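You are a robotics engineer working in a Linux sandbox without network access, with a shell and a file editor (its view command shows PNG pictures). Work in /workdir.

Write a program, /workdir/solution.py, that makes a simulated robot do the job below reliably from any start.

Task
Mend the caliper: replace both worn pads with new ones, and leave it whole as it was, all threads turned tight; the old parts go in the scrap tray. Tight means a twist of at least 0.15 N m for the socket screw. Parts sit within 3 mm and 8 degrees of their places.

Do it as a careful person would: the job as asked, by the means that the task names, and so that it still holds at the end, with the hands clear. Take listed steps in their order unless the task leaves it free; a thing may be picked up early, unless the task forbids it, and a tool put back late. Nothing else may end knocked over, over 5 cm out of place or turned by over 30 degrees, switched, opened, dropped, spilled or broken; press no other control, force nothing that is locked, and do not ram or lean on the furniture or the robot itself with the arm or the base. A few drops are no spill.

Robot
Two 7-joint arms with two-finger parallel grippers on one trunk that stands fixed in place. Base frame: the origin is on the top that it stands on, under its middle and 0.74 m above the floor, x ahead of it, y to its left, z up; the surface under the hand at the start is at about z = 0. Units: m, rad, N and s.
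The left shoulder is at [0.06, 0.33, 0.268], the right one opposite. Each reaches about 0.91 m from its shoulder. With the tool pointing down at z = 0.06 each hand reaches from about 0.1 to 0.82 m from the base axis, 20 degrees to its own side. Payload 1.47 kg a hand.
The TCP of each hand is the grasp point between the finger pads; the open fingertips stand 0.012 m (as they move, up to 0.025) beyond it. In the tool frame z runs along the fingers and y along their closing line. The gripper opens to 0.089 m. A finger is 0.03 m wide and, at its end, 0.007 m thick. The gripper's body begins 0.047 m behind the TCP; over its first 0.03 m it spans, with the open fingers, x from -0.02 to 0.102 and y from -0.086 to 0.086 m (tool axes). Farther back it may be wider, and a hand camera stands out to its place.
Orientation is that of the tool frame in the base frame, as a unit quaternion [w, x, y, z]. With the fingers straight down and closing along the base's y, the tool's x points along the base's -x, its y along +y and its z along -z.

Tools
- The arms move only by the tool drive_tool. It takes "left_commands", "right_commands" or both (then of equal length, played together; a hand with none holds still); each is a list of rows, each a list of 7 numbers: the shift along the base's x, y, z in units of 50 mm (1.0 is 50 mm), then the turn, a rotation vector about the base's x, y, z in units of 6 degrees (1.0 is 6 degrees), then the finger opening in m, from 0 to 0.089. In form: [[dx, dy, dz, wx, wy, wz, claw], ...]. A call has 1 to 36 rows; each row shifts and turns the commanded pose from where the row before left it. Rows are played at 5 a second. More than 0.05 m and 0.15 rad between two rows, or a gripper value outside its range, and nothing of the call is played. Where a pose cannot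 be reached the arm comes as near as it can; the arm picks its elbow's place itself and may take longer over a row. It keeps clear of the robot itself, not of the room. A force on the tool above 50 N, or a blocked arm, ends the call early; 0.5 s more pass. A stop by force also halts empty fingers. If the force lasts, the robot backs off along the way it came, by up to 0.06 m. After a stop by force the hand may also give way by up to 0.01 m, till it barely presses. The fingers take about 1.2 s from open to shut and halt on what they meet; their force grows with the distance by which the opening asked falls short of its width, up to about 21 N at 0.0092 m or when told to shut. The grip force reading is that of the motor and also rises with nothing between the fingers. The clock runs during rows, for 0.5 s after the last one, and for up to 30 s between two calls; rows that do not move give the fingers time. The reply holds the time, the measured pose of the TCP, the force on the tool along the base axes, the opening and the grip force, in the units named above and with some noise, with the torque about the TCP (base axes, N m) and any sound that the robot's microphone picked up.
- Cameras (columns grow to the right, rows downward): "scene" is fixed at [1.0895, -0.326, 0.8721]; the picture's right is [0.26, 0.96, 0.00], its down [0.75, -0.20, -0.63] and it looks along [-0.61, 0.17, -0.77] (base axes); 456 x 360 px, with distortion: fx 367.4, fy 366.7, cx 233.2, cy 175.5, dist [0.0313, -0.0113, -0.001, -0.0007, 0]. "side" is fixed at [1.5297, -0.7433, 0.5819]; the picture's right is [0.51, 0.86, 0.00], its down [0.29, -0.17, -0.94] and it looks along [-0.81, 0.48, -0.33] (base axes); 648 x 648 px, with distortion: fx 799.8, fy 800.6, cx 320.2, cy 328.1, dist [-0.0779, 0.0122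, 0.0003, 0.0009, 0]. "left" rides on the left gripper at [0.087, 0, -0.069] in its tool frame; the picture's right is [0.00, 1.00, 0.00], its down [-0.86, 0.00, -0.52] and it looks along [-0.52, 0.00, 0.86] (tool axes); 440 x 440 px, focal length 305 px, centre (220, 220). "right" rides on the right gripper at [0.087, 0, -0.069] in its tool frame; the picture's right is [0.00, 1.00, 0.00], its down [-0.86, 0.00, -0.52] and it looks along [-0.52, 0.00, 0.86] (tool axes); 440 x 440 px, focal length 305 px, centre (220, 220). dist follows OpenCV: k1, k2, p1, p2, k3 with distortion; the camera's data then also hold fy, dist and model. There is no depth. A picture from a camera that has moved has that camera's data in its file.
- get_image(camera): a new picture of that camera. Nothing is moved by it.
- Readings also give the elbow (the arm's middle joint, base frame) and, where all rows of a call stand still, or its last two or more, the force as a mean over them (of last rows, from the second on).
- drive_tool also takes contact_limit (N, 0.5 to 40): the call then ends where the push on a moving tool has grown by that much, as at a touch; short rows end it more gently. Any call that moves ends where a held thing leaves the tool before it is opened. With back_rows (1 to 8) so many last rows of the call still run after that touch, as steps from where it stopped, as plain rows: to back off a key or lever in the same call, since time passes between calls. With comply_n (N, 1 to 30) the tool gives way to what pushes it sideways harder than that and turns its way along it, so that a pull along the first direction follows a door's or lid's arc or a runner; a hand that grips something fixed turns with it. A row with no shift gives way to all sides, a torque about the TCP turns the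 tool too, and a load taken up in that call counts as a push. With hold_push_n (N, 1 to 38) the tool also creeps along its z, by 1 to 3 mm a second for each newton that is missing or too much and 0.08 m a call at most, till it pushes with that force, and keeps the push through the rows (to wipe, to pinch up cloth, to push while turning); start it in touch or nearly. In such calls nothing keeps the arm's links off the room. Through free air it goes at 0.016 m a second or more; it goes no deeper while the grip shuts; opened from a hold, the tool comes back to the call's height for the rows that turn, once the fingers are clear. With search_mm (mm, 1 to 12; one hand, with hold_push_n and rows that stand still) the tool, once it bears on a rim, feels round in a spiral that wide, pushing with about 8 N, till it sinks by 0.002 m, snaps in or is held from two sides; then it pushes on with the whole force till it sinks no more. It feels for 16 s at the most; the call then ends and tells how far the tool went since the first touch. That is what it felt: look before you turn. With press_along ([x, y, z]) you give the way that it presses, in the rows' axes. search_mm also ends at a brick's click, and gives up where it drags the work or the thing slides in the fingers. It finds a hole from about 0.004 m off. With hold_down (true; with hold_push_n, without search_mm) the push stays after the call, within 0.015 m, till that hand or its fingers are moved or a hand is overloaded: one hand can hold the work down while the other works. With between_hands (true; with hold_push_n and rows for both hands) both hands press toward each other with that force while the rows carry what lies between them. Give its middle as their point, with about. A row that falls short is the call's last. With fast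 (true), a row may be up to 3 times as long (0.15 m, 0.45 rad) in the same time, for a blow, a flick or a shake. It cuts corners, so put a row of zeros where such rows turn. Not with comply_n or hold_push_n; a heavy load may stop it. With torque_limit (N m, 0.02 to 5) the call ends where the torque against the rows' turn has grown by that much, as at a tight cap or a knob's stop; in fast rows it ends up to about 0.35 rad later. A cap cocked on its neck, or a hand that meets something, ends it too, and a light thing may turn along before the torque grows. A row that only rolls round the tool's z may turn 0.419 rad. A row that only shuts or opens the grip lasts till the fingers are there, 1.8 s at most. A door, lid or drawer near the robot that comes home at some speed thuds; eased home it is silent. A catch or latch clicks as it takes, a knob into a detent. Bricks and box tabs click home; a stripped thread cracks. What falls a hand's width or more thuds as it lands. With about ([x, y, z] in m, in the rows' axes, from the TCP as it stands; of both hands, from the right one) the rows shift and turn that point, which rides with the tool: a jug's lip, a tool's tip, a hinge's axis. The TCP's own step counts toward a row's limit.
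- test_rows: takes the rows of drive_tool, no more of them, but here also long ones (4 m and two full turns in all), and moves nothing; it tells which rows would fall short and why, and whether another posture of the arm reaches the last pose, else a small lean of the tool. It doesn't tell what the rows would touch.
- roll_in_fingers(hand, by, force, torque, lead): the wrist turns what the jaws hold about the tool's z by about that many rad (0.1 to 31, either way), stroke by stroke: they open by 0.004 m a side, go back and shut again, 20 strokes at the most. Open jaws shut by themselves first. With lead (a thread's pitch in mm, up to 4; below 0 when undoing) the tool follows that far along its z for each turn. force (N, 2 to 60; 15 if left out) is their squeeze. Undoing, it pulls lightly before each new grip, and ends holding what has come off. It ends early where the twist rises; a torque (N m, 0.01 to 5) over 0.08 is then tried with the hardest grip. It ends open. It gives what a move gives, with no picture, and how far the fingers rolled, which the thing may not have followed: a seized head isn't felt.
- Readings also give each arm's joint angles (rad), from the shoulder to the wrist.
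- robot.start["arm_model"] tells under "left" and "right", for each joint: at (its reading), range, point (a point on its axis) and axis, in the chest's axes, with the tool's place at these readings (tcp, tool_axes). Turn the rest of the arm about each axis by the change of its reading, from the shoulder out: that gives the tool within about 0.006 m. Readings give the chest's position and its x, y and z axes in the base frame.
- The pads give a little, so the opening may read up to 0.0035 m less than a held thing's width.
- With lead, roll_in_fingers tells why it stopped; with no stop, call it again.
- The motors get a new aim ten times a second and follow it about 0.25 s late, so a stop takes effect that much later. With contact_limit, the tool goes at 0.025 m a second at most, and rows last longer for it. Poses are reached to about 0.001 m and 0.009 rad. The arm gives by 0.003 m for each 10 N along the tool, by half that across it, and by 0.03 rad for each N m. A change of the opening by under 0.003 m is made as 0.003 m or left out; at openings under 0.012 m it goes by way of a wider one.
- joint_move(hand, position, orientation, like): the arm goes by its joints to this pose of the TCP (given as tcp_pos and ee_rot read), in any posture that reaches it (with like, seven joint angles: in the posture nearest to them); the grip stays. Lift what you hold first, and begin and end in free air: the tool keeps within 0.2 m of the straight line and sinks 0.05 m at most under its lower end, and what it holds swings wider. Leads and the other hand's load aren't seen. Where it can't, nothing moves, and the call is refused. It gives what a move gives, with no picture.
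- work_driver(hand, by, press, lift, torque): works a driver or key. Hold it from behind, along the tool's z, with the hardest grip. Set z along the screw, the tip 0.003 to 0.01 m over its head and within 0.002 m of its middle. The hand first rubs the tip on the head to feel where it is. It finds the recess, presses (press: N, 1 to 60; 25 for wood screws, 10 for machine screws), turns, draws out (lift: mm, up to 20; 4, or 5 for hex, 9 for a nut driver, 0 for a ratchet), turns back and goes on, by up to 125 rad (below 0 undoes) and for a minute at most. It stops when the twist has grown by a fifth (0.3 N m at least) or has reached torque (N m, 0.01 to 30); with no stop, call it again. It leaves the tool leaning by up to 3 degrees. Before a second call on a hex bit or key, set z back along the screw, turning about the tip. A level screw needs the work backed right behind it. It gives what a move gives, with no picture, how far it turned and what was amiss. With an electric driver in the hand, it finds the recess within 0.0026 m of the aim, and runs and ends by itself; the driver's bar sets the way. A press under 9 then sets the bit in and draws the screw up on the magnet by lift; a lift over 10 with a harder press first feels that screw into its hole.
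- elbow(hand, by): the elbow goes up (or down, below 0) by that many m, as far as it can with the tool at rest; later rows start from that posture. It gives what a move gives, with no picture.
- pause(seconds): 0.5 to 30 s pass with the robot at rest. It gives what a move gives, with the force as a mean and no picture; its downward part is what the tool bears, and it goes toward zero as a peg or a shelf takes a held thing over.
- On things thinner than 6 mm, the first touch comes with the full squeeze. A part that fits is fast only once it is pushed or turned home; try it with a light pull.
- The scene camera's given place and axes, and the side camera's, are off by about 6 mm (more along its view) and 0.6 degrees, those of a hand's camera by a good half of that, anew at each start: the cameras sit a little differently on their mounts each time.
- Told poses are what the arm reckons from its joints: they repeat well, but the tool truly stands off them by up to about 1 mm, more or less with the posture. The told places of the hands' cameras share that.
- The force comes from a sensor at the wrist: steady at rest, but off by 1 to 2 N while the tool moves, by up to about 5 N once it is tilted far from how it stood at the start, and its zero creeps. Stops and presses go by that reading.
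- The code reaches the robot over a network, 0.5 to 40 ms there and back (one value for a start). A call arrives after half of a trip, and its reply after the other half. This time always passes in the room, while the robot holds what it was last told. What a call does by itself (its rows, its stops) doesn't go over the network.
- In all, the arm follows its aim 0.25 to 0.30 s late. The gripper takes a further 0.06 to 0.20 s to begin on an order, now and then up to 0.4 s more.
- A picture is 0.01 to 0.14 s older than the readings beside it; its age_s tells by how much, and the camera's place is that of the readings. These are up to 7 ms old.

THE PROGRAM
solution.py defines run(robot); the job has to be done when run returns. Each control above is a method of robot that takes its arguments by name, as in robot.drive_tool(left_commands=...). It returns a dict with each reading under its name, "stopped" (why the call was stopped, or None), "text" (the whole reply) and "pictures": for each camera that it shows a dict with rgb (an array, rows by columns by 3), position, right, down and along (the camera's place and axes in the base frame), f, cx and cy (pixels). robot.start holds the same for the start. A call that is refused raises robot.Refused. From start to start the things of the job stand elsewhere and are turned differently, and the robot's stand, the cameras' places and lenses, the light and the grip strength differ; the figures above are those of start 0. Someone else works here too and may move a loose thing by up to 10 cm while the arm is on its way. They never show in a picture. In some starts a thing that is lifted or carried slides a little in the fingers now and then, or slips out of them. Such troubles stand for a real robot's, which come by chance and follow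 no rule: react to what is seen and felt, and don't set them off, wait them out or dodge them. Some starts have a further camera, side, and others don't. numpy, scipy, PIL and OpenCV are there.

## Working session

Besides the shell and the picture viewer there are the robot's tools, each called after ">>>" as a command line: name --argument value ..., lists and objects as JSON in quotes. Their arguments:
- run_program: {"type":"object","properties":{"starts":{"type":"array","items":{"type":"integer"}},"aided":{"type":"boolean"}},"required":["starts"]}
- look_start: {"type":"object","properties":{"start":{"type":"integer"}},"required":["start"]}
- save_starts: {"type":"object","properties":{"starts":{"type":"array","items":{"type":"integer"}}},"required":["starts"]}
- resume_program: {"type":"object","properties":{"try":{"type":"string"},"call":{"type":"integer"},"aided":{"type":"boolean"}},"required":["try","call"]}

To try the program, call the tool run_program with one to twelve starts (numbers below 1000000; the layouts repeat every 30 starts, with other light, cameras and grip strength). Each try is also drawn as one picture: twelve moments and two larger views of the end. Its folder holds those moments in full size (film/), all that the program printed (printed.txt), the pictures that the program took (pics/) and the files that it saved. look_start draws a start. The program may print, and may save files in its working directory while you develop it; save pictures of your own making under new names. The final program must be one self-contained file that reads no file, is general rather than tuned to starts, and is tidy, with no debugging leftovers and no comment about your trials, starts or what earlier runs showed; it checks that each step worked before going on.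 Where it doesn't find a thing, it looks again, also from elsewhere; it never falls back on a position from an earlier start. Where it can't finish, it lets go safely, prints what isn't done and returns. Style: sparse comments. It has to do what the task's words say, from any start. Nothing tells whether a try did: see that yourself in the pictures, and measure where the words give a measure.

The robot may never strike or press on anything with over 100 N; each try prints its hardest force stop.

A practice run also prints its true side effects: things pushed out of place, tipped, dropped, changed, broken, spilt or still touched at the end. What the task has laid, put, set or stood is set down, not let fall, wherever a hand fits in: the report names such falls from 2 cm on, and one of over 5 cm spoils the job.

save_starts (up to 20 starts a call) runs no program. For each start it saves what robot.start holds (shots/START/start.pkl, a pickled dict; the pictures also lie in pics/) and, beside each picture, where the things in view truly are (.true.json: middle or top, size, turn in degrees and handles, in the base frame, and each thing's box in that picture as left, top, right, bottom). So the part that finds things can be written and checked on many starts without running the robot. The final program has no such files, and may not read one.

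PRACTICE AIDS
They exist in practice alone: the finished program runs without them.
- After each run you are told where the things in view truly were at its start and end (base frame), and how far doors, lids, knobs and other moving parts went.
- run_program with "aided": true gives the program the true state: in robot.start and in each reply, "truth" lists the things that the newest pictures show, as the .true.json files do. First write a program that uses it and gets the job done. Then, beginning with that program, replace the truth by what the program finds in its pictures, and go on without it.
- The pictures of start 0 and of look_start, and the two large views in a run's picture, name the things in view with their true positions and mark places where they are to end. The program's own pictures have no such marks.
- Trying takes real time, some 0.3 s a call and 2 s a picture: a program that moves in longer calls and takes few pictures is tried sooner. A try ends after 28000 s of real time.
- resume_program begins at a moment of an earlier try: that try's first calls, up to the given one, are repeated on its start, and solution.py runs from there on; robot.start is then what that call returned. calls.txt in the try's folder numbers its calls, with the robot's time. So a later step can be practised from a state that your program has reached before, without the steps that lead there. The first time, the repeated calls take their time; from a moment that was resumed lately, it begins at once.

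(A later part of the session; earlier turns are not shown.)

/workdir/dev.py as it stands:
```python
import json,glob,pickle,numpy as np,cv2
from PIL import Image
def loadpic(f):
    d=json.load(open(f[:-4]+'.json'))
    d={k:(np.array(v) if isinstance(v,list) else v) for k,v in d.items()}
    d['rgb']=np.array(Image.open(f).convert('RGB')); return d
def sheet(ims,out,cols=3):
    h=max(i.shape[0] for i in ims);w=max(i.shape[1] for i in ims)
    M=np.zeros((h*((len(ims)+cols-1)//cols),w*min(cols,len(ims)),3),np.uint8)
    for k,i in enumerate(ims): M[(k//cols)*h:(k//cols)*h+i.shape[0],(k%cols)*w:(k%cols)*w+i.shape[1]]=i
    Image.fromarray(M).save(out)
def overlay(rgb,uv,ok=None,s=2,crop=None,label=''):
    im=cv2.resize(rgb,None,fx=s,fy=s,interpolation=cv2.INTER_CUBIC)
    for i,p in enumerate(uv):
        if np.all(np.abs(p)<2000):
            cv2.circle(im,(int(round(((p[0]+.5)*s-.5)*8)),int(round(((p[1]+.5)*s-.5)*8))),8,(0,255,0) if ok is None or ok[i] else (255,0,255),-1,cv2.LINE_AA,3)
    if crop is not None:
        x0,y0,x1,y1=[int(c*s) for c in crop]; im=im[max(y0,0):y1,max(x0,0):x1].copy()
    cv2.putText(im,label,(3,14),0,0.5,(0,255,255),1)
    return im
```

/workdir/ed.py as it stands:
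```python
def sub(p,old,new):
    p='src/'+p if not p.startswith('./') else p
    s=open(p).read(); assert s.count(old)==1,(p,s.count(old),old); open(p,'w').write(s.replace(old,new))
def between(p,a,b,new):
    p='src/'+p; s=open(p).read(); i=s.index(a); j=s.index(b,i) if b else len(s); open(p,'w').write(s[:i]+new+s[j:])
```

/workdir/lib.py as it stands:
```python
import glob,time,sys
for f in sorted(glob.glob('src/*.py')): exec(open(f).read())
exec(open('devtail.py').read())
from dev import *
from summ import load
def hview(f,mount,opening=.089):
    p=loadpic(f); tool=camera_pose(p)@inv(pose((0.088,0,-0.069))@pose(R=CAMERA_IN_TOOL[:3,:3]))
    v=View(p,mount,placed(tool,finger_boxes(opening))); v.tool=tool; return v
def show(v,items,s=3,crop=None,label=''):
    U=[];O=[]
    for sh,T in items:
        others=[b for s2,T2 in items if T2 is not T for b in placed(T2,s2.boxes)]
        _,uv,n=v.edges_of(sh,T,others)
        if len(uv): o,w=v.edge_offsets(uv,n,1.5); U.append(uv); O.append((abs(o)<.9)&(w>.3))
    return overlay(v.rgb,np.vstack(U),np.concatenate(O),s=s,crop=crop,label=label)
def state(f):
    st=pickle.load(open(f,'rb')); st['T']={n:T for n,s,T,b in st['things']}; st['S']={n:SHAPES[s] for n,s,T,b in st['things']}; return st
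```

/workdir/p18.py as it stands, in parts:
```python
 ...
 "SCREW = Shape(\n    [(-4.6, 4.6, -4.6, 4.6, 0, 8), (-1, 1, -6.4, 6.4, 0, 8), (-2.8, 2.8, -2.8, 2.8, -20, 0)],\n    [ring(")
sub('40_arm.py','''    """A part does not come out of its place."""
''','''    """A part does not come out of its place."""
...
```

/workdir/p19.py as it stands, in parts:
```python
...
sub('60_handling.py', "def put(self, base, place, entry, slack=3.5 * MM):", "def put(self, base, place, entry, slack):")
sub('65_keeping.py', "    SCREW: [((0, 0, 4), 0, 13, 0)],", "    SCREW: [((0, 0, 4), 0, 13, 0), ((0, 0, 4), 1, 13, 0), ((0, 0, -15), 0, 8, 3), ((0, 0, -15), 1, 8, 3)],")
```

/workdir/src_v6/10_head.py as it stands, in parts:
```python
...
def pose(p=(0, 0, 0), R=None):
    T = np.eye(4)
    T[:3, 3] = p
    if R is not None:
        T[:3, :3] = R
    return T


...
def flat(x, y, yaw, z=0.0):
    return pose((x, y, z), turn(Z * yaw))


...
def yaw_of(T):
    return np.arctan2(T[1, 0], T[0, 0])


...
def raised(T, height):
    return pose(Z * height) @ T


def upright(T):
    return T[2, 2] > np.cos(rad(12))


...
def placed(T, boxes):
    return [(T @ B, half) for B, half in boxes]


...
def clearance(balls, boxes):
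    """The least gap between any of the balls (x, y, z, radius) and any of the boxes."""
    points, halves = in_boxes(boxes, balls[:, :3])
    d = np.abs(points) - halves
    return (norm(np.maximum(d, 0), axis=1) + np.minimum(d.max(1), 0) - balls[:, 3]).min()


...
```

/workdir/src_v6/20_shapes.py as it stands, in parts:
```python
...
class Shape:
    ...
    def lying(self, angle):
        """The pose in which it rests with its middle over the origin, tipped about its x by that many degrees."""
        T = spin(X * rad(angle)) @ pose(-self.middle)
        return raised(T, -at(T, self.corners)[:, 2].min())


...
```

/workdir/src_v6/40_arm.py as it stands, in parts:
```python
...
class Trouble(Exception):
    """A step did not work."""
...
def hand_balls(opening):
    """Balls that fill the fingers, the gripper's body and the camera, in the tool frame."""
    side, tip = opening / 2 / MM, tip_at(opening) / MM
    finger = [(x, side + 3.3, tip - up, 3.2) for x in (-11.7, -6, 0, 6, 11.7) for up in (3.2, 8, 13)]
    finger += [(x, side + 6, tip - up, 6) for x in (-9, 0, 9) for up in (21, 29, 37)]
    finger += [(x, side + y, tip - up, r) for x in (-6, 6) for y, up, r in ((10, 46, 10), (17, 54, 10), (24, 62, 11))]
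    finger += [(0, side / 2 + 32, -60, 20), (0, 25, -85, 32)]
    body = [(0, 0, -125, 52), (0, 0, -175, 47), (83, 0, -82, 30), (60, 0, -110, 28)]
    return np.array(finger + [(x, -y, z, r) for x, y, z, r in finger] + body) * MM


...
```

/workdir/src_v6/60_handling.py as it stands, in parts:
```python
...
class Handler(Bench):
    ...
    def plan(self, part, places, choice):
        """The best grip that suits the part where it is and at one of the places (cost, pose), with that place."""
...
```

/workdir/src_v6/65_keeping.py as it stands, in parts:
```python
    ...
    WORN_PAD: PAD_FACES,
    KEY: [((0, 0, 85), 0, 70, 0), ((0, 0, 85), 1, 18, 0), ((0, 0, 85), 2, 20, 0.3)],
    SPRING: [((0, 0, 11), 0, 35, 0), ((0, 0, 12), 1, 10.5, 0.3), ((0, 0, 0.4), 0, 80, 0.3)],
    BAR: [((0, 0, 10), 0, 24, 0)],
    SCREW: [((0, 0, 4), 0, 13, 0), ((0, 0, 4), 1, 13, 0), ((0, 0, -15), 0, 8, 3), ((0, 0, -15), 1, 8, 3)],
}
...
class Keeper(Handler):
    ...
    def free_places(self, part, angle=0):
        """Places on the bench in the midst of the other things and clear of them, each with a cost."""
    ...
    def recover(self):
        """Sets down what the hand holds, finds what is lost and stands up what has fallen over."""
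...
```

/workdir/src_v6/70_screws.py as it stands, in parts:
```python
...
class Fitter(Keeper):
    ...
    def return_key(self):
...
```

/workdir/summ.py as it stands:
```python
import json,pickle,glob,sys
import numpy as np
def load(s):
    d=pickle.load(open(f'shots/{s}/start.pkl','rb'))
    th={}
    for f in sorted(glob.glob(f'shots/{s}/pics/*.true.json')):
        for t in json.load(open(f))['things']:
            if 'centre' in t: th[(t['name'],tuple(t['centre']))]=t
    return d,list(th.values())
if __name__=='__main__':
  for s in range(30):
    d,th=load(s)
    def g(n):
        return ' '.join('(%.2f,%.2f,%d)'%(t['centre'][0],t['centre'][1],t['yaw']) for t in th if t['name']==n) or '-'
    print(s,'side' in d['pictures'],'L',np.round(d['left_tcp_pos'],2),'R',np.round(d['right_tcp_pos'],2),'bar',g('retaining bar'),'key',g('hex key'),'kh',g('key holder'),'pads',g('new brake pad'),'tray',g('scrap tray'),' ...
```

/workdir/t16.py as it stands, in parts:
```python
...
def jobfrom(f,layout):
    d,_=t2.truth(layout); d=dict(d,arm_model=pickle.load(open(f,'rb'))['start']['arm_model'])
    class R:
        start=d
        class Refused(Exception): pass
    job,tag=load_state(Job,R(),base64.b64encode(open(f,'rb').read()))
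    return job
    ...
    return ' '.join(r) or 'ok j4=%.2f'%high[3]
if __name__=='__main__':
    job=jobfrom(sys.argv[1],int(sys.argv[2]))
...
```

```bash
cd /workdir && cat > mc.py <<'EOF'
# kinematic test of the recovery on random drops:  mc.py HALF [name] | mc.py n IDX...
from t16 import *
import lib
lib.trace=lambda *a:None
S=sum((pickle.load(open(f,'rb')) for f in sorted(glob.glob('mc_[0-9].pkl'))),[])
LOG=[]
class M(Job):
    def rise(s,*a): pass
    def gauge(s,*a,**k): pass
    def hunt(s,part):
        LOG.append('TIP'); sh=part.shape; m=at(part.pose,sh.middle)
        part.pose=flat(m[0],m[1],yaw_of(part.pose))@sh.lying(RESTS[sh][0]); part.lost=False
    def take(s,part,places,choice=None,*a,**k):
        g,T=s.plan(part,places(),GRIPS[part.shape] if choice is None else choice)
        if g is None: raise Trouble('no grip (%d)'%len(choice or []))
        LOG.append('w%.0f/l%.0f/c%.1f'%(g.width*1000,np.degrees(np.arccos(-(part.pose@g.tool)[2,2])),g.cost))
        s.held,s.hold,s.grasp=part,inv(g.tool),g; part.base=None; s.arm.pose=raised(part.pose@g.tool,.09); return T
    def put(s,base,place,*a):
        p=s.held; p.pose,p.base,s.held=(base.pose@place if base else place),base,None
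        LOG.append('->%s%.0f'%(base.name if base else 'bench',np.degrees(np.arccos(min(p.pose[2,2],1)))))
    def shove(s,part,*a):
        way=s.shove_plan(part)
        if way is None: raise Trouble('no shove')
        raise Trouble('SHOVE')
def one(i):
    f,lay,name,T=S[i]; job=jobfrom(f,lay); job.__class__=M; job.arm.view=lambda:None
    part=job.things[name]; part.pose,part.base=T,None; LOG.clear(); t0=time.time()
    if part.shape is WORN_PAD and np.abs(at(inv(job.things['tray'].pose)@T,part.shape.middle)).max()<0.07: return None
    try:
        job.recover()
        if not(part.base or upright(part.pose)): raise Trouble('cycle')
        if part.shape is KEY: job.return_key()
        elif not part.base:
            c=job.things['caliper'].pose
            seats={BAR:[BAR_SEAT],SPRING:SPRING_SEATS[:1]}.get(part.shape)
            if job.plan(part,job.free_places(part)[::8],GRIPS[part.shape])[0] is None: raise Trouble('upright, no std grip')
        res='OK'
    except Trouble as e: res='FAIL '+str(e)
    m=at(T,part.shape.middle); pts=at(T,part.shape.edges[:,:3]); pts=np.c_[pts,0*pts[:,0]]
    near=[t.name for t in job.things.values() if t is not part and clearance(pts,placed(t.pose,t.shape.boxes))<0.012]
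    print(i,'L%d'%lay,name,np.round(m,2),'up',np.round(T[2,:3],1),'d%.2f'%norm((m-job.arm.shoulder)[:2]),','.join(near),'|',res,' '.join(LOG),'%.0fs'%(time.time()-t0),flush=True)
    return job
if __name__=='__main__':
    if sys.argv[1]=='n':
        for i in sys.argv[2:]: one(int(i))
    else:
        for i in range(int(sys.argv[1]),min(len(S),int(sys.argv[2])),2):
            if len(sys.argv)<4 or S[i][2].startswith(sys.argv[3]): one(i)
EOF
(OMP_NUM_THREADS=1 timeout 560 python3 mc.py 0 300 > m1.txt & OMP_NUM_THREADS=1 timeout 560 python3 mc.py 1 300 > m2.txt; wait); cat m1.txt m2.txt | awk '{n[$3]++; if(/FAIL/) f[$3]++} END{for(k in n) print k,n[k],f[k]}'; cat m1.txt m2.txt | grep FAIL | sort -k3,3 | cut -c1-190
```

```text
key 6 2
new 10 
worn 4 
spring 11 6
bar 2 2
11 L3 bar [ 0.54 -0.13  0.11] up [1.  0.2 0.2] d0.52 caliper,worn pad 1,spring 1,worn pad 2,spring 2 | FAIL no grip (0)  1s
7 L1 bar [ 0.5  -0.58  0.02] up [-0.8  0.  -0.6] d0.50 tray,worn pad 2 | FAIL no grip (0)  1s
36 L5 key [ 0.65 -0.4   0.01] up [-0.  -1.   0.1] d0.59 holder | FAIL no grip (0)  1s
9 L8 key [ 0.58 -0.5   0.02] up [ 0.3  1.  -0. ] d0.55 leaflet,holder | FAIL no grip (0)  1s
0 L14 spring 1 [ 0.72 -0.31  0.02] up [-0. -0. -1.] d0.66 caliper | FAIL cycle w80/l0/c0.4 ->bench180 w80/l0/c0.3 ->bench180 w80/l0/c0.3 ->bench180 w80/l0/c0.3 ->bench180 6s
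12 L3 spring 1 [ 0.62 -0.08  0.1 ] up [ 1.  -0.   0.2] d0.61 caliper | FAIL no grip (98)  1s
18 L21 spring 2 [0.14 0.4  0.01] up [ 0.1 -1.  -0. ] d0.10 caliper | FAIL no grip (29)  1s
26 L10 spring 1 [ 0.55 -0.03  0.02] up [0. 0. 1.] d0.57 caliper | FAIL upright, no std grip  0s
32 L3 spring 1 [ 0.38 -0.18  0.01] up [ 0.  -1.  -0.1] d0.35  | FAIL cycle w80/l54/c1.4 ->bench180 w80/l0/c0.3 ->bench180 w80/l0/c0.3 ->bench180 w80/l0/c0.3 ->bench180 11s
38 L3 spring 1 [ 0.38 -0.13  0.01] up [-0.  -0.5 -0.8] d0.38 tray | FAIL cycle w80/l0/c1.1 ->bench180 w80/l0/c0.3 ->bench180 w80/l0/c0.3 ->bench180 w80/l0/c0.3 ->bench180 9sTraceback (most recent call last):
  File "/workdir/mc.py", line 48, in <module>
    if len(sys.argv)<4 or S[i][2].startswith(sys.argv[3]): one(i)
                                                           ~~~^^^
  File "/workdir/mc.py", line 30, in one
    job.recover()
    ~~~~~~~~~~~^^
  File "<string>", line 221, in recover
  File "<string>", line 115, in bring_home
  File "<string>", line 115, in <genexpr>
  File "<string>", line 98, in set_down
AttributeError: 'NoneType' object has no attribute '_replace'
Traceback (most recent call last):
  File "/workdir/mc.py", line 48, in <module>
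    if len(sys.argv)<4 or S[i][2].startswith(sys.argv[3]): one(i)
                                                           ~~~^^^
  File "/workdir/mc.py", line 30, in one
    job.recover()
    ~~~~~~~~~~~^^
  File "<string>", line 221, in recover
  File "<string>", line 115, in bring_home
  File "<string>", line 115, in <genexpr>
  File "<string>", line 98, in set_down
AttributeError: 'NoneType' object has no attribute '_replace'
```

```bash
cd /workdir && cat > p20.py <<'EOF'
from ed import *
between('65_keeping.py',"    KEY: [((0, 0, 85), 0","    SCREW: [((0, 0, 4)",'''    KEY: [((0, 0, 85), 0, 70, 0), ((0, 0, 85), 1, 18, 0), ((-22, 0, 85), 2, 20, 0.5), ((22, 0, 85), 2, 20, 0.5),
          ((0, 0, 55), 0, 6, 2), ((0, 0, 20), 0, 6, 3), ((0, 0, 20), 1, 6, 3)],
    SPRING: [((0, 0, 11), 0, 35, 0), ((0, 0, 12), 1, 10.5, 0.3), ((0, 0, 0.4), 0, 80, 0.3)],
    BAR: [((0, y, 10), 0, 24, abs(y) / 40) for y in (0, -25, 25)] + [((0, 0, 10), 2, 19.5, 0.3)],
''')
sub('40_arm.py',"    body = [(0, 0, -125, 52),","    body = [(-8, 0, -64, 15), (10, 0, -64, 15), (28, 0, -64, 15),\n            (0, 0, -125, 52),")
sub('./mc.py',"    part=job.things[name];","    if job.held: return\n    part=job.things[name];")
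EOF
python3 p20.py; cat > mcs.sh <<'EOF'
#!/bin/bash
(OMP_NUM_THREADS=1 timeout 560 python3 mc.py 0 $1 $2 > m1.txt & OMP_NUM_THREADS=1 timeout 560 python3 mc.py 1 $1 $2 > m2.txt; wait); cat m1.txt m2.txt | awk '{n[$3]++; if(/FAIL/) f[$3]++} END{for(k in n) print k,n[k],f[k]}'; cat m1.txt m2.txt | grep FAIL | sort -k3,3 | cut -c1-190
EOF
chmod +x mcs.sh; ./mcs.sh 300
```

```text
key 52 15
new 47 16
worn 17 4
spring 83 53
bar 37 18
11 L3 bar [ 0.54 -0.13  0.11] up [1.  0.2 0.2] d0.52 caliper,worn pad 1,spring 1,worn pad 2,spring 2 | FAIL no grip (79)  4s
115 L21 bar [0.28 0.31 0.02] up [1. 0. 0.] d0.22 caliper | FAIL no grip (0)  1s
129 L5 bar [ 0.66 -0.1   0.01] up [0.3 0.  0.9] d0.64 caliper | FAIL no grip (62)  1s
134 L5 bar [0.44 0.02 0.01] up [-1. -0.  0.] d0.51 caliper | FAIL no grip (86)  6s
140 L9 bar [ 0.58 -0.18  0.1 ] up [-1.  -0.   0.3] d0.54 caliper,worn pad 1,spring 1,worn pad 2,spring 2 | FAIL no grip (0)  1s
142 L2 bar [0.25 0.41 0.1 ] up [1.  0.  0.1] d0.21 caliper,new pad 1,new pad 2,spring 2 | FAIL no grip (92)  6s
156 L9 bar [ 0.4  -0.27  0.02] up [ 0.7 -0.  -0.7] d0.34 leaflet | FAIL no grip (0)  1s
211 L14 bar [ 0.78 -0.26  0.06] up [-0.6  0.8  0.3] d0.72 caliper,worn pad 1,spring 1 | FAIL no grip (133)  4s
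221 L9 bar [ 0.69 -0.11  0.02] up [-0.7 -0.   0.7] d0.66 caliper | FAIL no grip (0)  1s
25 L9 bar [ 0.66 -0.12  0.02] up [-1.  -0.1 -0.2] d0.64 caliper | FAIL no grip (0)  1s
49 L10 bar [ 0.6  -0.04  0.01] up [-1.  0. -0.] d0.61 caliper | FAIL no grip (7)  4s
52 L25 bar [ 0.42 -0.23  0.01] up [ 1.  0. -0.] d0.38 spring 2 | FAIL no grip (6)  1s
7 L1 bar [ 0.5  -0.58  0.02] up [-0.8  0.  -0.6] d0.50 tray,worn pad 2 | FAIL no grip (70)  1s
76 L21 bar [0.49 0.3  0.01] up [-1.  0. -0.] d0.43  | FAIL no grip (126)  16s
81 L7 bar [0.39 0.31 0.01] up [-1.  0.  0.] d0.33 caliper | FAIL no grip (54)  2s
82 L7 bar [0.43 0.3  0.02] up [-0.8 -0.  -0.6] d0.38 caliper | FAIL no grip (0)  1s
91 L8 bar [ 0.54 -0.24  0.02] up [0.8 0.  0.6] d0.49 caliper | FAIL no grip (76)  7s
96 L21 bar [0.25 0.49 0.1 ] up [1.  0.1 0.1] d0.25 caliper,worn pad 2,spring 2 | FAIL no grip (0)  1s
102 L10 key [ 0.71 -0.16  0.02] up [-0.6 -0.8  0.3] d0.67 caliper | FAIL no grip (219)  1s
108 L4 key [0.17 0.1  0.02] up [ 0.7 -0.7  0.3] d0.25 holder | FAIL no grip (161)  2s
131 L5 key [ 0.6  -0.03  0.01] up [-0. -1.  0.] d0.62 caliper | FAIL no grip (249)  3s
160 L2 key [0.26 0.51 0.02] up [ 0.9 -0.1  0.4] d0.27 caliper | FAIL no grip (57)  2s
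163 L14 key [ 0.72 -0.28  0.08] up [ 0.4 -0.6  0.7] d0.66 caliper,worn pad 1,spring 1 | FAIL no grip (196)  1s
166 L13 key [0.26 0.36 0.09] up [ 0.9 -0.5  0.1] d0.21 caliper,worn pad 1 | FAIL no grip (158)  2s
191 L21 key [0.42 0.42 0.01] up [ 0.1 -1.   0.1] d0.37 caliper | FAIL no grip (110)  2s
21 L1 key [ 0.15 -0.11  0.01] up [-0.  -1.   0.1] d0.24  | FAIL no grip (233)  3s
231 L5 key [ 0.55 -0.28  0.01] up [ 0.  -1.   0.1] d0.50 caliper | FAIL no grip (111)  2s
259 L22 key [ 0.16 -0.35  0.01] up [-0.1  1.   0.1] d0.10 caliper | FAIL no grip (262)  3s
36 L5 key [ 0.65 -0.4   0.01] up [-0.  -1.   0.1] d0.59 holder | FAIL no grip (206)  4s
54 L6 key [ 0.62 -0.14  0.09] up [ 0.2 -1.  -0.1] d0.59 caliper,new pad 1,spring 1,new pad 2,spring 2 | FAIL no grip (102)  2s
59 L2 key [0.33 0.41 0.09] up [-0.8  0.2  0.6] d0.28 caliper,bar,new pad 1,spring 1,new pad 2,spring 2 | FAIL no grip (144)  2s
80 L29 key [ 0.74 -0.25  0.08] up [-0.1 -1.   0.3] d0.68 caliper,new pad 1,spring 1,new pad 2,spring 2 | FAIL no grip (155)  2s
85 L13 key [0.7  0.56 0.01] up [-0.  -1.   0.1] d0.68 holder | FAIL no grip (77)  2s
100 L6 new pad 1 [ 0.53 -0.05  0.06] up [-0.3  0.5 -0.8] d0.54 caliper | FAIL cycle w84/l33/c1.0 ->bench90 w84/l42/c1.3 ->bench90 w84/l42/c1.2 ->bench90 w84/l42/c1.3 ->bench90 15s
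147 L8 new pad 2 [ 0.51 -0.03  0.02] up [-0.  -0.9  0.4] d0.54 caliper | FAIL the new pad 2 had to be left to tip over w30/l0/c1.5 ->bench90 w30/l30/c1.3 ->bench60 6s
162 L8 new pad 1 [ 0.74 -0.3   0.02] up [ 0.  -0.8  0.5] d0.68 rack,spring 1 | FAIL the new pad 1 had to be left to tip over w30/l0/c0.6 ->bench60 3s
171 L6 new pad 2 [ 0.82 -0.21  0.02] up [ 0.1 -0.8 -0.6] d0.77 rack | FAIL no grip (202)  1s
187 L3 new pad 1 [ 0.67 -0.25  0.01] up [-0. -1. -0.] d0.61 caliper | FAIL cycle w52/l0/c0.9 ->bench90 w52/l30/c0.7 ->bench90 w52/l30/c0.7 ->bench90 w30/l0/c0.3 ->bench90 8s
196 L10 new pad 1 [ 0.81 -0.39  0.03] up [-0.  -0.7  0.7] d0.75 rack,new pad 2 | FAIL no grip (39)  1s
197 L29 new pad 1 [ 0.66 -0.33  0.01] up [-0.  -1.   0.1] d0.60 caliper,bar | FAIL no grip (89)  1s
226 L5 new pad 1 [ 0.72 -0.14  0.01] up [-0.   1.  -0.1] d0.68 caliper | FAIL cycle w84/l0/c0.4 ->bench90 w84/l42/c1.2 ->bench90 w84/l54/c0.8 ->bench90 w84/l42/c1.2 ->bench90 26s
229 L22 new pad 2 [ 0.15 -0.19  0.03] up [0.  0.9 0.5] d0.17 rack | FAIL the new pad 2 had to be left to tip over w84/l30/c0.7 ->bench60 4s
233 L7 new pad 2 [0.3  0.17 0.02] up [0.1 1.  0.3] d0.29 caliper,spring 2 | FAIL cycle w84/l3/c0.8 ->bench90 w84/l30/c1.0 ->bench90 w84/l30/c1.0 ->bench90 w84/l42/c1.6 ->bench90 19s
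235 L8 new pad 1 [ 0.87 -0.31  0.02] up [-0.3 -1.  -0. ] d0.81 rack | FAIL the new pad 1 had to be left to tip over w52/l30/c2.0 ->bench90 w30/l30/c1.3 ->bench90 w30/l42/c1.2 ->bench60 9s
243 L1 new pad 2 [ 0.16 -0.2   0.04] up [-0. -0. -1.] d0.17 rack | FAIL no grip (8)  0s
257 L9 new pad 2 [ 0.66 -0.22  0.04] up [-0.   1.  -0.1] d0.61 caliper,rack | FAIL cycle w84/l1/c0.6 ->bench90 w84/l30/c1.0 ->bench90 w84/l30/c1.3 ->bench90 w84/l30/c1.0 ->bench90 13s
41 L8 new pad 1 [ 0.72 -0.38  0.03] up [ 0.   0.6 -0.8] d0.66 rack,spring 1,new pad 2 | FAIL no grip (18)  1s
70 L1 new pad 2 [ 0.34 -0.44  0.1 ] up [-0.  -0.8 -0.6] d0.30 caliper,new pad 1 | FAIL no grip (350)  3s
86 L3 new pad 2 [ 0.56 -0.25  0.02] up [-0.1 -0.8 -0.7] d0.51 caliper | FAIL no grip (2)  0s
0 L14 spring 1 [ 0.72 -0.31  0.02] up [-0. -0. -1.] d0.66 caliper | FAIL cycle w80/l0/c0.4 ->bench180 w80/l0/c0.3 ->bench180 w80/l0/c0.3 ->bench180 w80/l0/c0.3 ->bench180 8s
101 L3 spring 1 [ 0.56 -0.04  0.04] up [-0.9  0.   0.5] d0.57 caliper | FAIL no grip (0)  1s
103 L14 spring 1 [ 0.79 -0.16  0.01] up [ 0.1  0.4 -0.9] d0.75 caliper | FAIL no grip (55)  1s
111 L9 spring 2 [ 0.48 -0.2   0.01] up [0.1 0.7 0.7] d0.44 caliper | FAIL no grip (0)  1s
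113 L1 spring 2 [ 0.29 -0.43  0.08] up [-0.2  1.  -0.1] d0.25 caliper,worn pad 1,worn pad 2 | FAIL no grip (5)  0s
114 L7 spring 1 [0.51 0.17 0.1 ] up [-0.1  0.  -1. ] d0.48 caliper,new pad 1 | FAIL cycle w80/l30/c1.3 ->bench90 w80/l0/c0.8 ->bench90 w35/l0/c0.6 ->bench90 w35/l0/c0.6 ->bench90 12s
118 L6 spring 2 [ 0.47 -0.15  0.01] up [-0.  -1.  -0.1] d0.45 caliper | FAIL no grip (33)  1s
12 L3 spring 1 [ 0.62 -0.08  0.1 ] up [ 1.  -0.   0.2] d0.61 caliper | FAIL no grip (98)  1s
127 L3 spring 2 [ 0.67 -0.22  0.01] up [-0.  -1.   0.3] d0.62 caliper | FAIL no grip (34)  1s
128 L21 spring 1 [0.37 0.38 0.01] up [ 0.   1.  -0.1] d0.31 caliper | FAIL no grip (21)  1s
130 L2 spring 2 [0.2  0.46 0.01] up [-0.   0.6 -0.8] d0.19 caliper | FAIL cycle w80/l30/c0.5 ->bench180 w80/l0/c0.7 ->bench180 w80/l30/c1.3 ->bench90 w35/l0/c0.6 ->bench90 11s
132 L6 spring 1 [ 0.55 -0.1   0.09] up [ 0.1 -1.  -0.1] d0.54 caliper,new pad 1,new pad 2 | FAIL no grip (47)  1s
133 L29 spring 1 [ 0.7  -0.2   0.08] up [-0. -0. -1.] d0.65 caliper,worn pad 1,worn pad 2,spring 2 | FAIL cycle w80/l30/c1.6 ->bench180 w80/l30/c1.3 ->bench90 w35/l42/c0.8 ->bench90 w35/l0/c
137 L4 spring 2 [0.39 0.24 0.01] up [ 0.1 -1.  -0.1] d0.34 caliper | FAIL no grip (19)  1s
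143 L25 spring 1 [ 0.45 -0.1   0.09] up [-0. -1. -0.] d0.45 caliper,worn pad 1,worn pad 2 | FAIL no grip (32)  1s
146 L5 spring 2 [ 0.46 -0.29  0.01] up [-0.   1.  -0.1] d0.40  | FAIL cycle w35/l0/c0.6 ->bench90 w35/l0/c0.6 ->bench90 w35/l0/c0.6 ->bench90 w35/l0/c0.6 ->bench90 9s
149 L8 spring 2 [ 0.57 -0.03  0.01] up [-0.  -0.9 -0.5] d0.59 caliper | FAIL no grip (26)  1s
151 L5 spring 1 [ 0.67 -0.24  0.01] up [ 0.1 -1.  -0.3] d0.62 caliper,rack | FAIL no grip (6)  1s
154 L21 spring 2 [0.35 0.55 0.01] up [ 0.  -0.5 -0.9] d0.37 caliper | FAIL cycle w80/l0/c0.3 ->bench180 w80/l54/c1.9 ->bench90 w35/l0/c0.6 ->bench90 w35/l0/c0.6 ->bench90 11s
158 L4 spring 2 [0.5  0.32 0.02] up [0.  0.6 0.8] d0.44 caliper | FAIL no grip (8)  1s
159 L7 spring 2 [0.41 0.14 0.02] up [ 0.  0. -1.] d0.39 caliper | FAIL cycle w80/l0/c0.4 ->bench180 w80/l54/c1.9 ->bench90 w35/l0/c0.6 ->bench90 w35/l0/c0.6 ->bench90 11s
170 L1 spring 2 [ 0.49 -0.63  0.02] up [-0.3 -0.2 -0.9] d0.52 bar | FAIL cycle w80/l19/c0.8 ->bench180 w80/l30/c1.8 ->bench90 w35/l0/c0.6 ->bench90 w35/l0/c0.6 ->bench90 5s
172 L6 spring 1 [ 0.47 -0.17  0.01] up [ 0.   0.8 -0.6] d0.44 caliper | FAIL cycle w80/l30/c0.5 ->bench180 w80/l30/c1.3 ->bench90 w35/l0/c0.6 ->bench90 w35/l0/c0.6 ->bench90 10s
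177 L4 spring 2 [0.58 0.27 0.02] up [-0.  0.  1.] d0.52 caliper | FAIL upright, no std grip  0s
18 L21 spring 2 [0.14 0.4  0.01] up [ 0.1 -1.  -0. ] d0.10 caliper | FAIL no grip (29)  1s
181 L2 spring 1 [0.29 0.33 0.02] up [-0.   0.1 -1. ] d0.23 caliper | FAIL no grip (7)  1s
182 L3 spring 1 [ 0.67 -0.15  0.01] up [-0.  0. -1.] d0.63 caliper | FAIL no grip (19)  1s
188 L8 spring 1 [ 0.64 -0.35  0.01] up [ 0.  0. -1.] d0.58  | FAIL cycle w80/l30/c0.5 ->bench180 w80/l54/c1.9 ->bench90 w35/l0/c0.6 ->bench90 w35/l0/c0.6 ->bench90 9s
192 L25 spring 2 [ 0.58 -0.23  0.01] up [ 0.1 -1.   0.1] d0.53 caliper | FAIL no grip (0)  1s
193 L4 spring 1 [0.39 0.16 0.02] up [0.  0.7 0.7] d0.37 caliper | FAIL cycle w80/l0/c1.1 ->bench90 w35/l0/c0.6 ->bench90 w35/l0/c0.6 ->bench90 w35/l0/c0.6 ->bench90 8s
194 L9 spring 1 [ 0.46 -0.09  0.02] up [ 0. -0.  1.] d0.47 caliper | FAIL upright, no std grip  0s
195 L7 spring 1 [0.41 0.35 0.02] up [ 0.1  1.  -0. ] d0.35 bar | FAIL cycle w35/l4/c0.6 ->bench90 w35/l0/c0.6 ->bench90 w35/l0/c0.6 ->bench90 w35/l0/c0.6 ->bench90 12s
204 L6 spring 2 [ 0.5  -0.14  0.09] up [0.2 1.  0.1] d0.48 caliper,new pad 2 | FAIL cycle w80/l12/c0.8 ->bench90 w35/l0/c0.6 ->bench90 w35/l0/c0.6 ->bench90 w35/l0/c0.6 ->bench90 9s
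210 L2 spring 2 [0.49 0.3  0.01] up [ 0.2 -1.   0. ] d0.43 bar | FAIL no grip (68)  1s
213 L5 spring 1 [ 0.61 -0.07  0.01] up [-0.  -1.   0.2] d0.61 caliper | FAIL no grip (21)  1s
227 L29 spring 1 [ 0.73 -0.21  0.11] up [-0.1 -0.9 -0.3] d0.68 caliper,worn pad 1 | FAIL cycle w80/l42/c0.5 ->bench180 w80/l0/c0.3 ->bench180 w80/l0/c0.3 ->bench180 w80/l0/c0.3 ->bench180 7s
228 L21 spring 2 [0.42 0.51 0.01] up [ 0.   1.  -0.1] d0.40 caliper | FAIL cycle w35/l30/c1.0 ->bench90 w35/l0/c0.6 ->bench90 w35/l0/c0.6 ->bench90 w35/l0/c0.6 ->bench90 11s
241 L6 spring 2 [ 0.56 -0.26  0.01] up [ 0.1  1.  -0.3] d0.51 caliper | FAIL cycle w35/l7/c0.8 ->bench90 w35/l0/c0.6 ->bench90 w35/l0/c0.6 ->bench90 w35/l0/c0.6 ->bench90 9s
26 L10 spring 1 [ 0.55 -0.03  0.02] up [0. 0. 1.] d0.57 caliper | FAIL upright, no std grip  0s
31 L10 spring 2 [ 0.63 -0.23  0.03] up [-0.5 -0.   0.8] d0.57 caliper | FAIL no grip (78)  1s
32 L3 spring 1 [ 0.38 -0.18  0.01] up [ 0.  -1.  -0.1] d0.35  | FAIL cycle w80/l54/c1.4 ->bench180 w80/l0/c0.3 ->bench180 w80/l0/c0.3 ->bench180 w80/l0/c0.3 ->bench180 11s
38 L3 spring 1 [ 0.38 -0.13  0.01] up [-0.  -0.5 -0.8] d0.38 tray | FAIL cycle w80/l0/c1.1 ->bench180 w80/l0/c0.3 ->bench180 w80/l0/c0.3 ->bench180 w80/l0/c0.3 ->bench180 10s
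51 L6 spring 1 [ 0.53 -0.17  0.11] up [-0.1  0.8 -0.6] d0.49 caliper,worn pad 2,spring 2 | FAIL cycle w80/l30/c0.9 ->bench90 w35/l0/c0.6 ->bench90 w35/l0/c0.6 ->bench90 w35/l0/c0.6 ->bench90
58 L29 spring 2 [ 0.71 -0.31  0.01] up [-0.  -1.  -0.1] d0.65 caliper | FAIL cycle w80/l64/c1.7 ->bench180 w80/l30/c2.0 ->bench90 w35/l0/c0.6 ->bench90 w35/l0/c0.6 ->bench90 8s
62 L7 spring 2 [0.47 0.27 0.1 ] up [ 0.9  0.1 -0.5] d0.41 caliper | FAIL no grip (38)  1s
67 L3 spring 2 [ 0.71 -0.23  0.01] up [-0.  0. -1.] d0.66  | FAIL cycle w80/l54/c1.9 ->bench90 w35/l0/c0.6 ->bench90 w35/lnan/c0.6 ->bench90 w35/l0/c0.6 ->bench90 11s
69 L4 spring 2 [0.47 0.23 0.09] up [-0. -0. -1.] d0.42 caliper,new pad 2 | FAIL cycle w80/l54/c1.9 ->bench90 w35/l0/c0.6 ->bench90 w35/l0/c0.6 ->bench90 w35/l0/c0.6 ->bench90 13s
78 L29 spring 1 [ 0.74 -0.31  0.01] up [ 0.  -1.  -0.1] d0.68 caliper | FAIL no grip (23)  1s
79 L1 spring 2 [ 0.22 -0.49  0.01] up [-0.   0.6 -0.8] d0.23 caliper | FAIL no grip (41)  1s
89 L8 spring 2 [ 0.59 -0.1   0.1 ] up [ 0.4  0.3 -0.9] d0.57 caliper,worn pad 1 | FAIL cycle w80/l48/c1.4 ->bench90 w35/l0/c0.6 ->bench90 w35/l0/c0.6 ->bench90 w35/l0/c0.6 ->bench90 9s
92 L21 spring 2 [0.25 0.51 0.01] up [ 0.  -0.6 -0.8] d0.26 caliper | FAIL no grip (21)  1s
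94 L8 spring 2 [ 0.67 -0.13  0.02] up [-0.1 -0.5  0.9] d0.64 caliper | FAIL no grip (40)  1s
98 L7 spring 2 [0.34 0.17 0.01] up [-0.1 -1.  -0.2] d0.33 caliper | FAIL no grip (38)  1s
117 L7 worn pad 2 [0.62 0.35 0.02] up [-0.   0.9  0.4] d0.56 caliper,tray | FAIL no grip (0)  1s
153 L4 worn pad 2 [0.48 0.22 0.1 ] up [-0.1  0.8 -0.5] d0.44 caliper,worn pad 1 | FAIL no grip (0)  1s
184 L29 worn pad 1 [ 0.83 -0.22  0.01] up [ 0. -1. -0.] d0.78 caliper | FAIL no grip (112)  1s
251 L8 worn pad 1 [ 0.65 -0.1   0.05] up [ 0.9 -0.4 -0. ] d0.63 caliper | FAIL no grip (259)  1s/workdir/mc.py:16: RuntimeWarning: invalid value encountered in arccos
  LOG.append('w%.0f/l%.0f/c%.1f'%(g.width*1000,np.degrees(np.arccos(-(part.pose@g.tool)[2,2])),g.cost))
```

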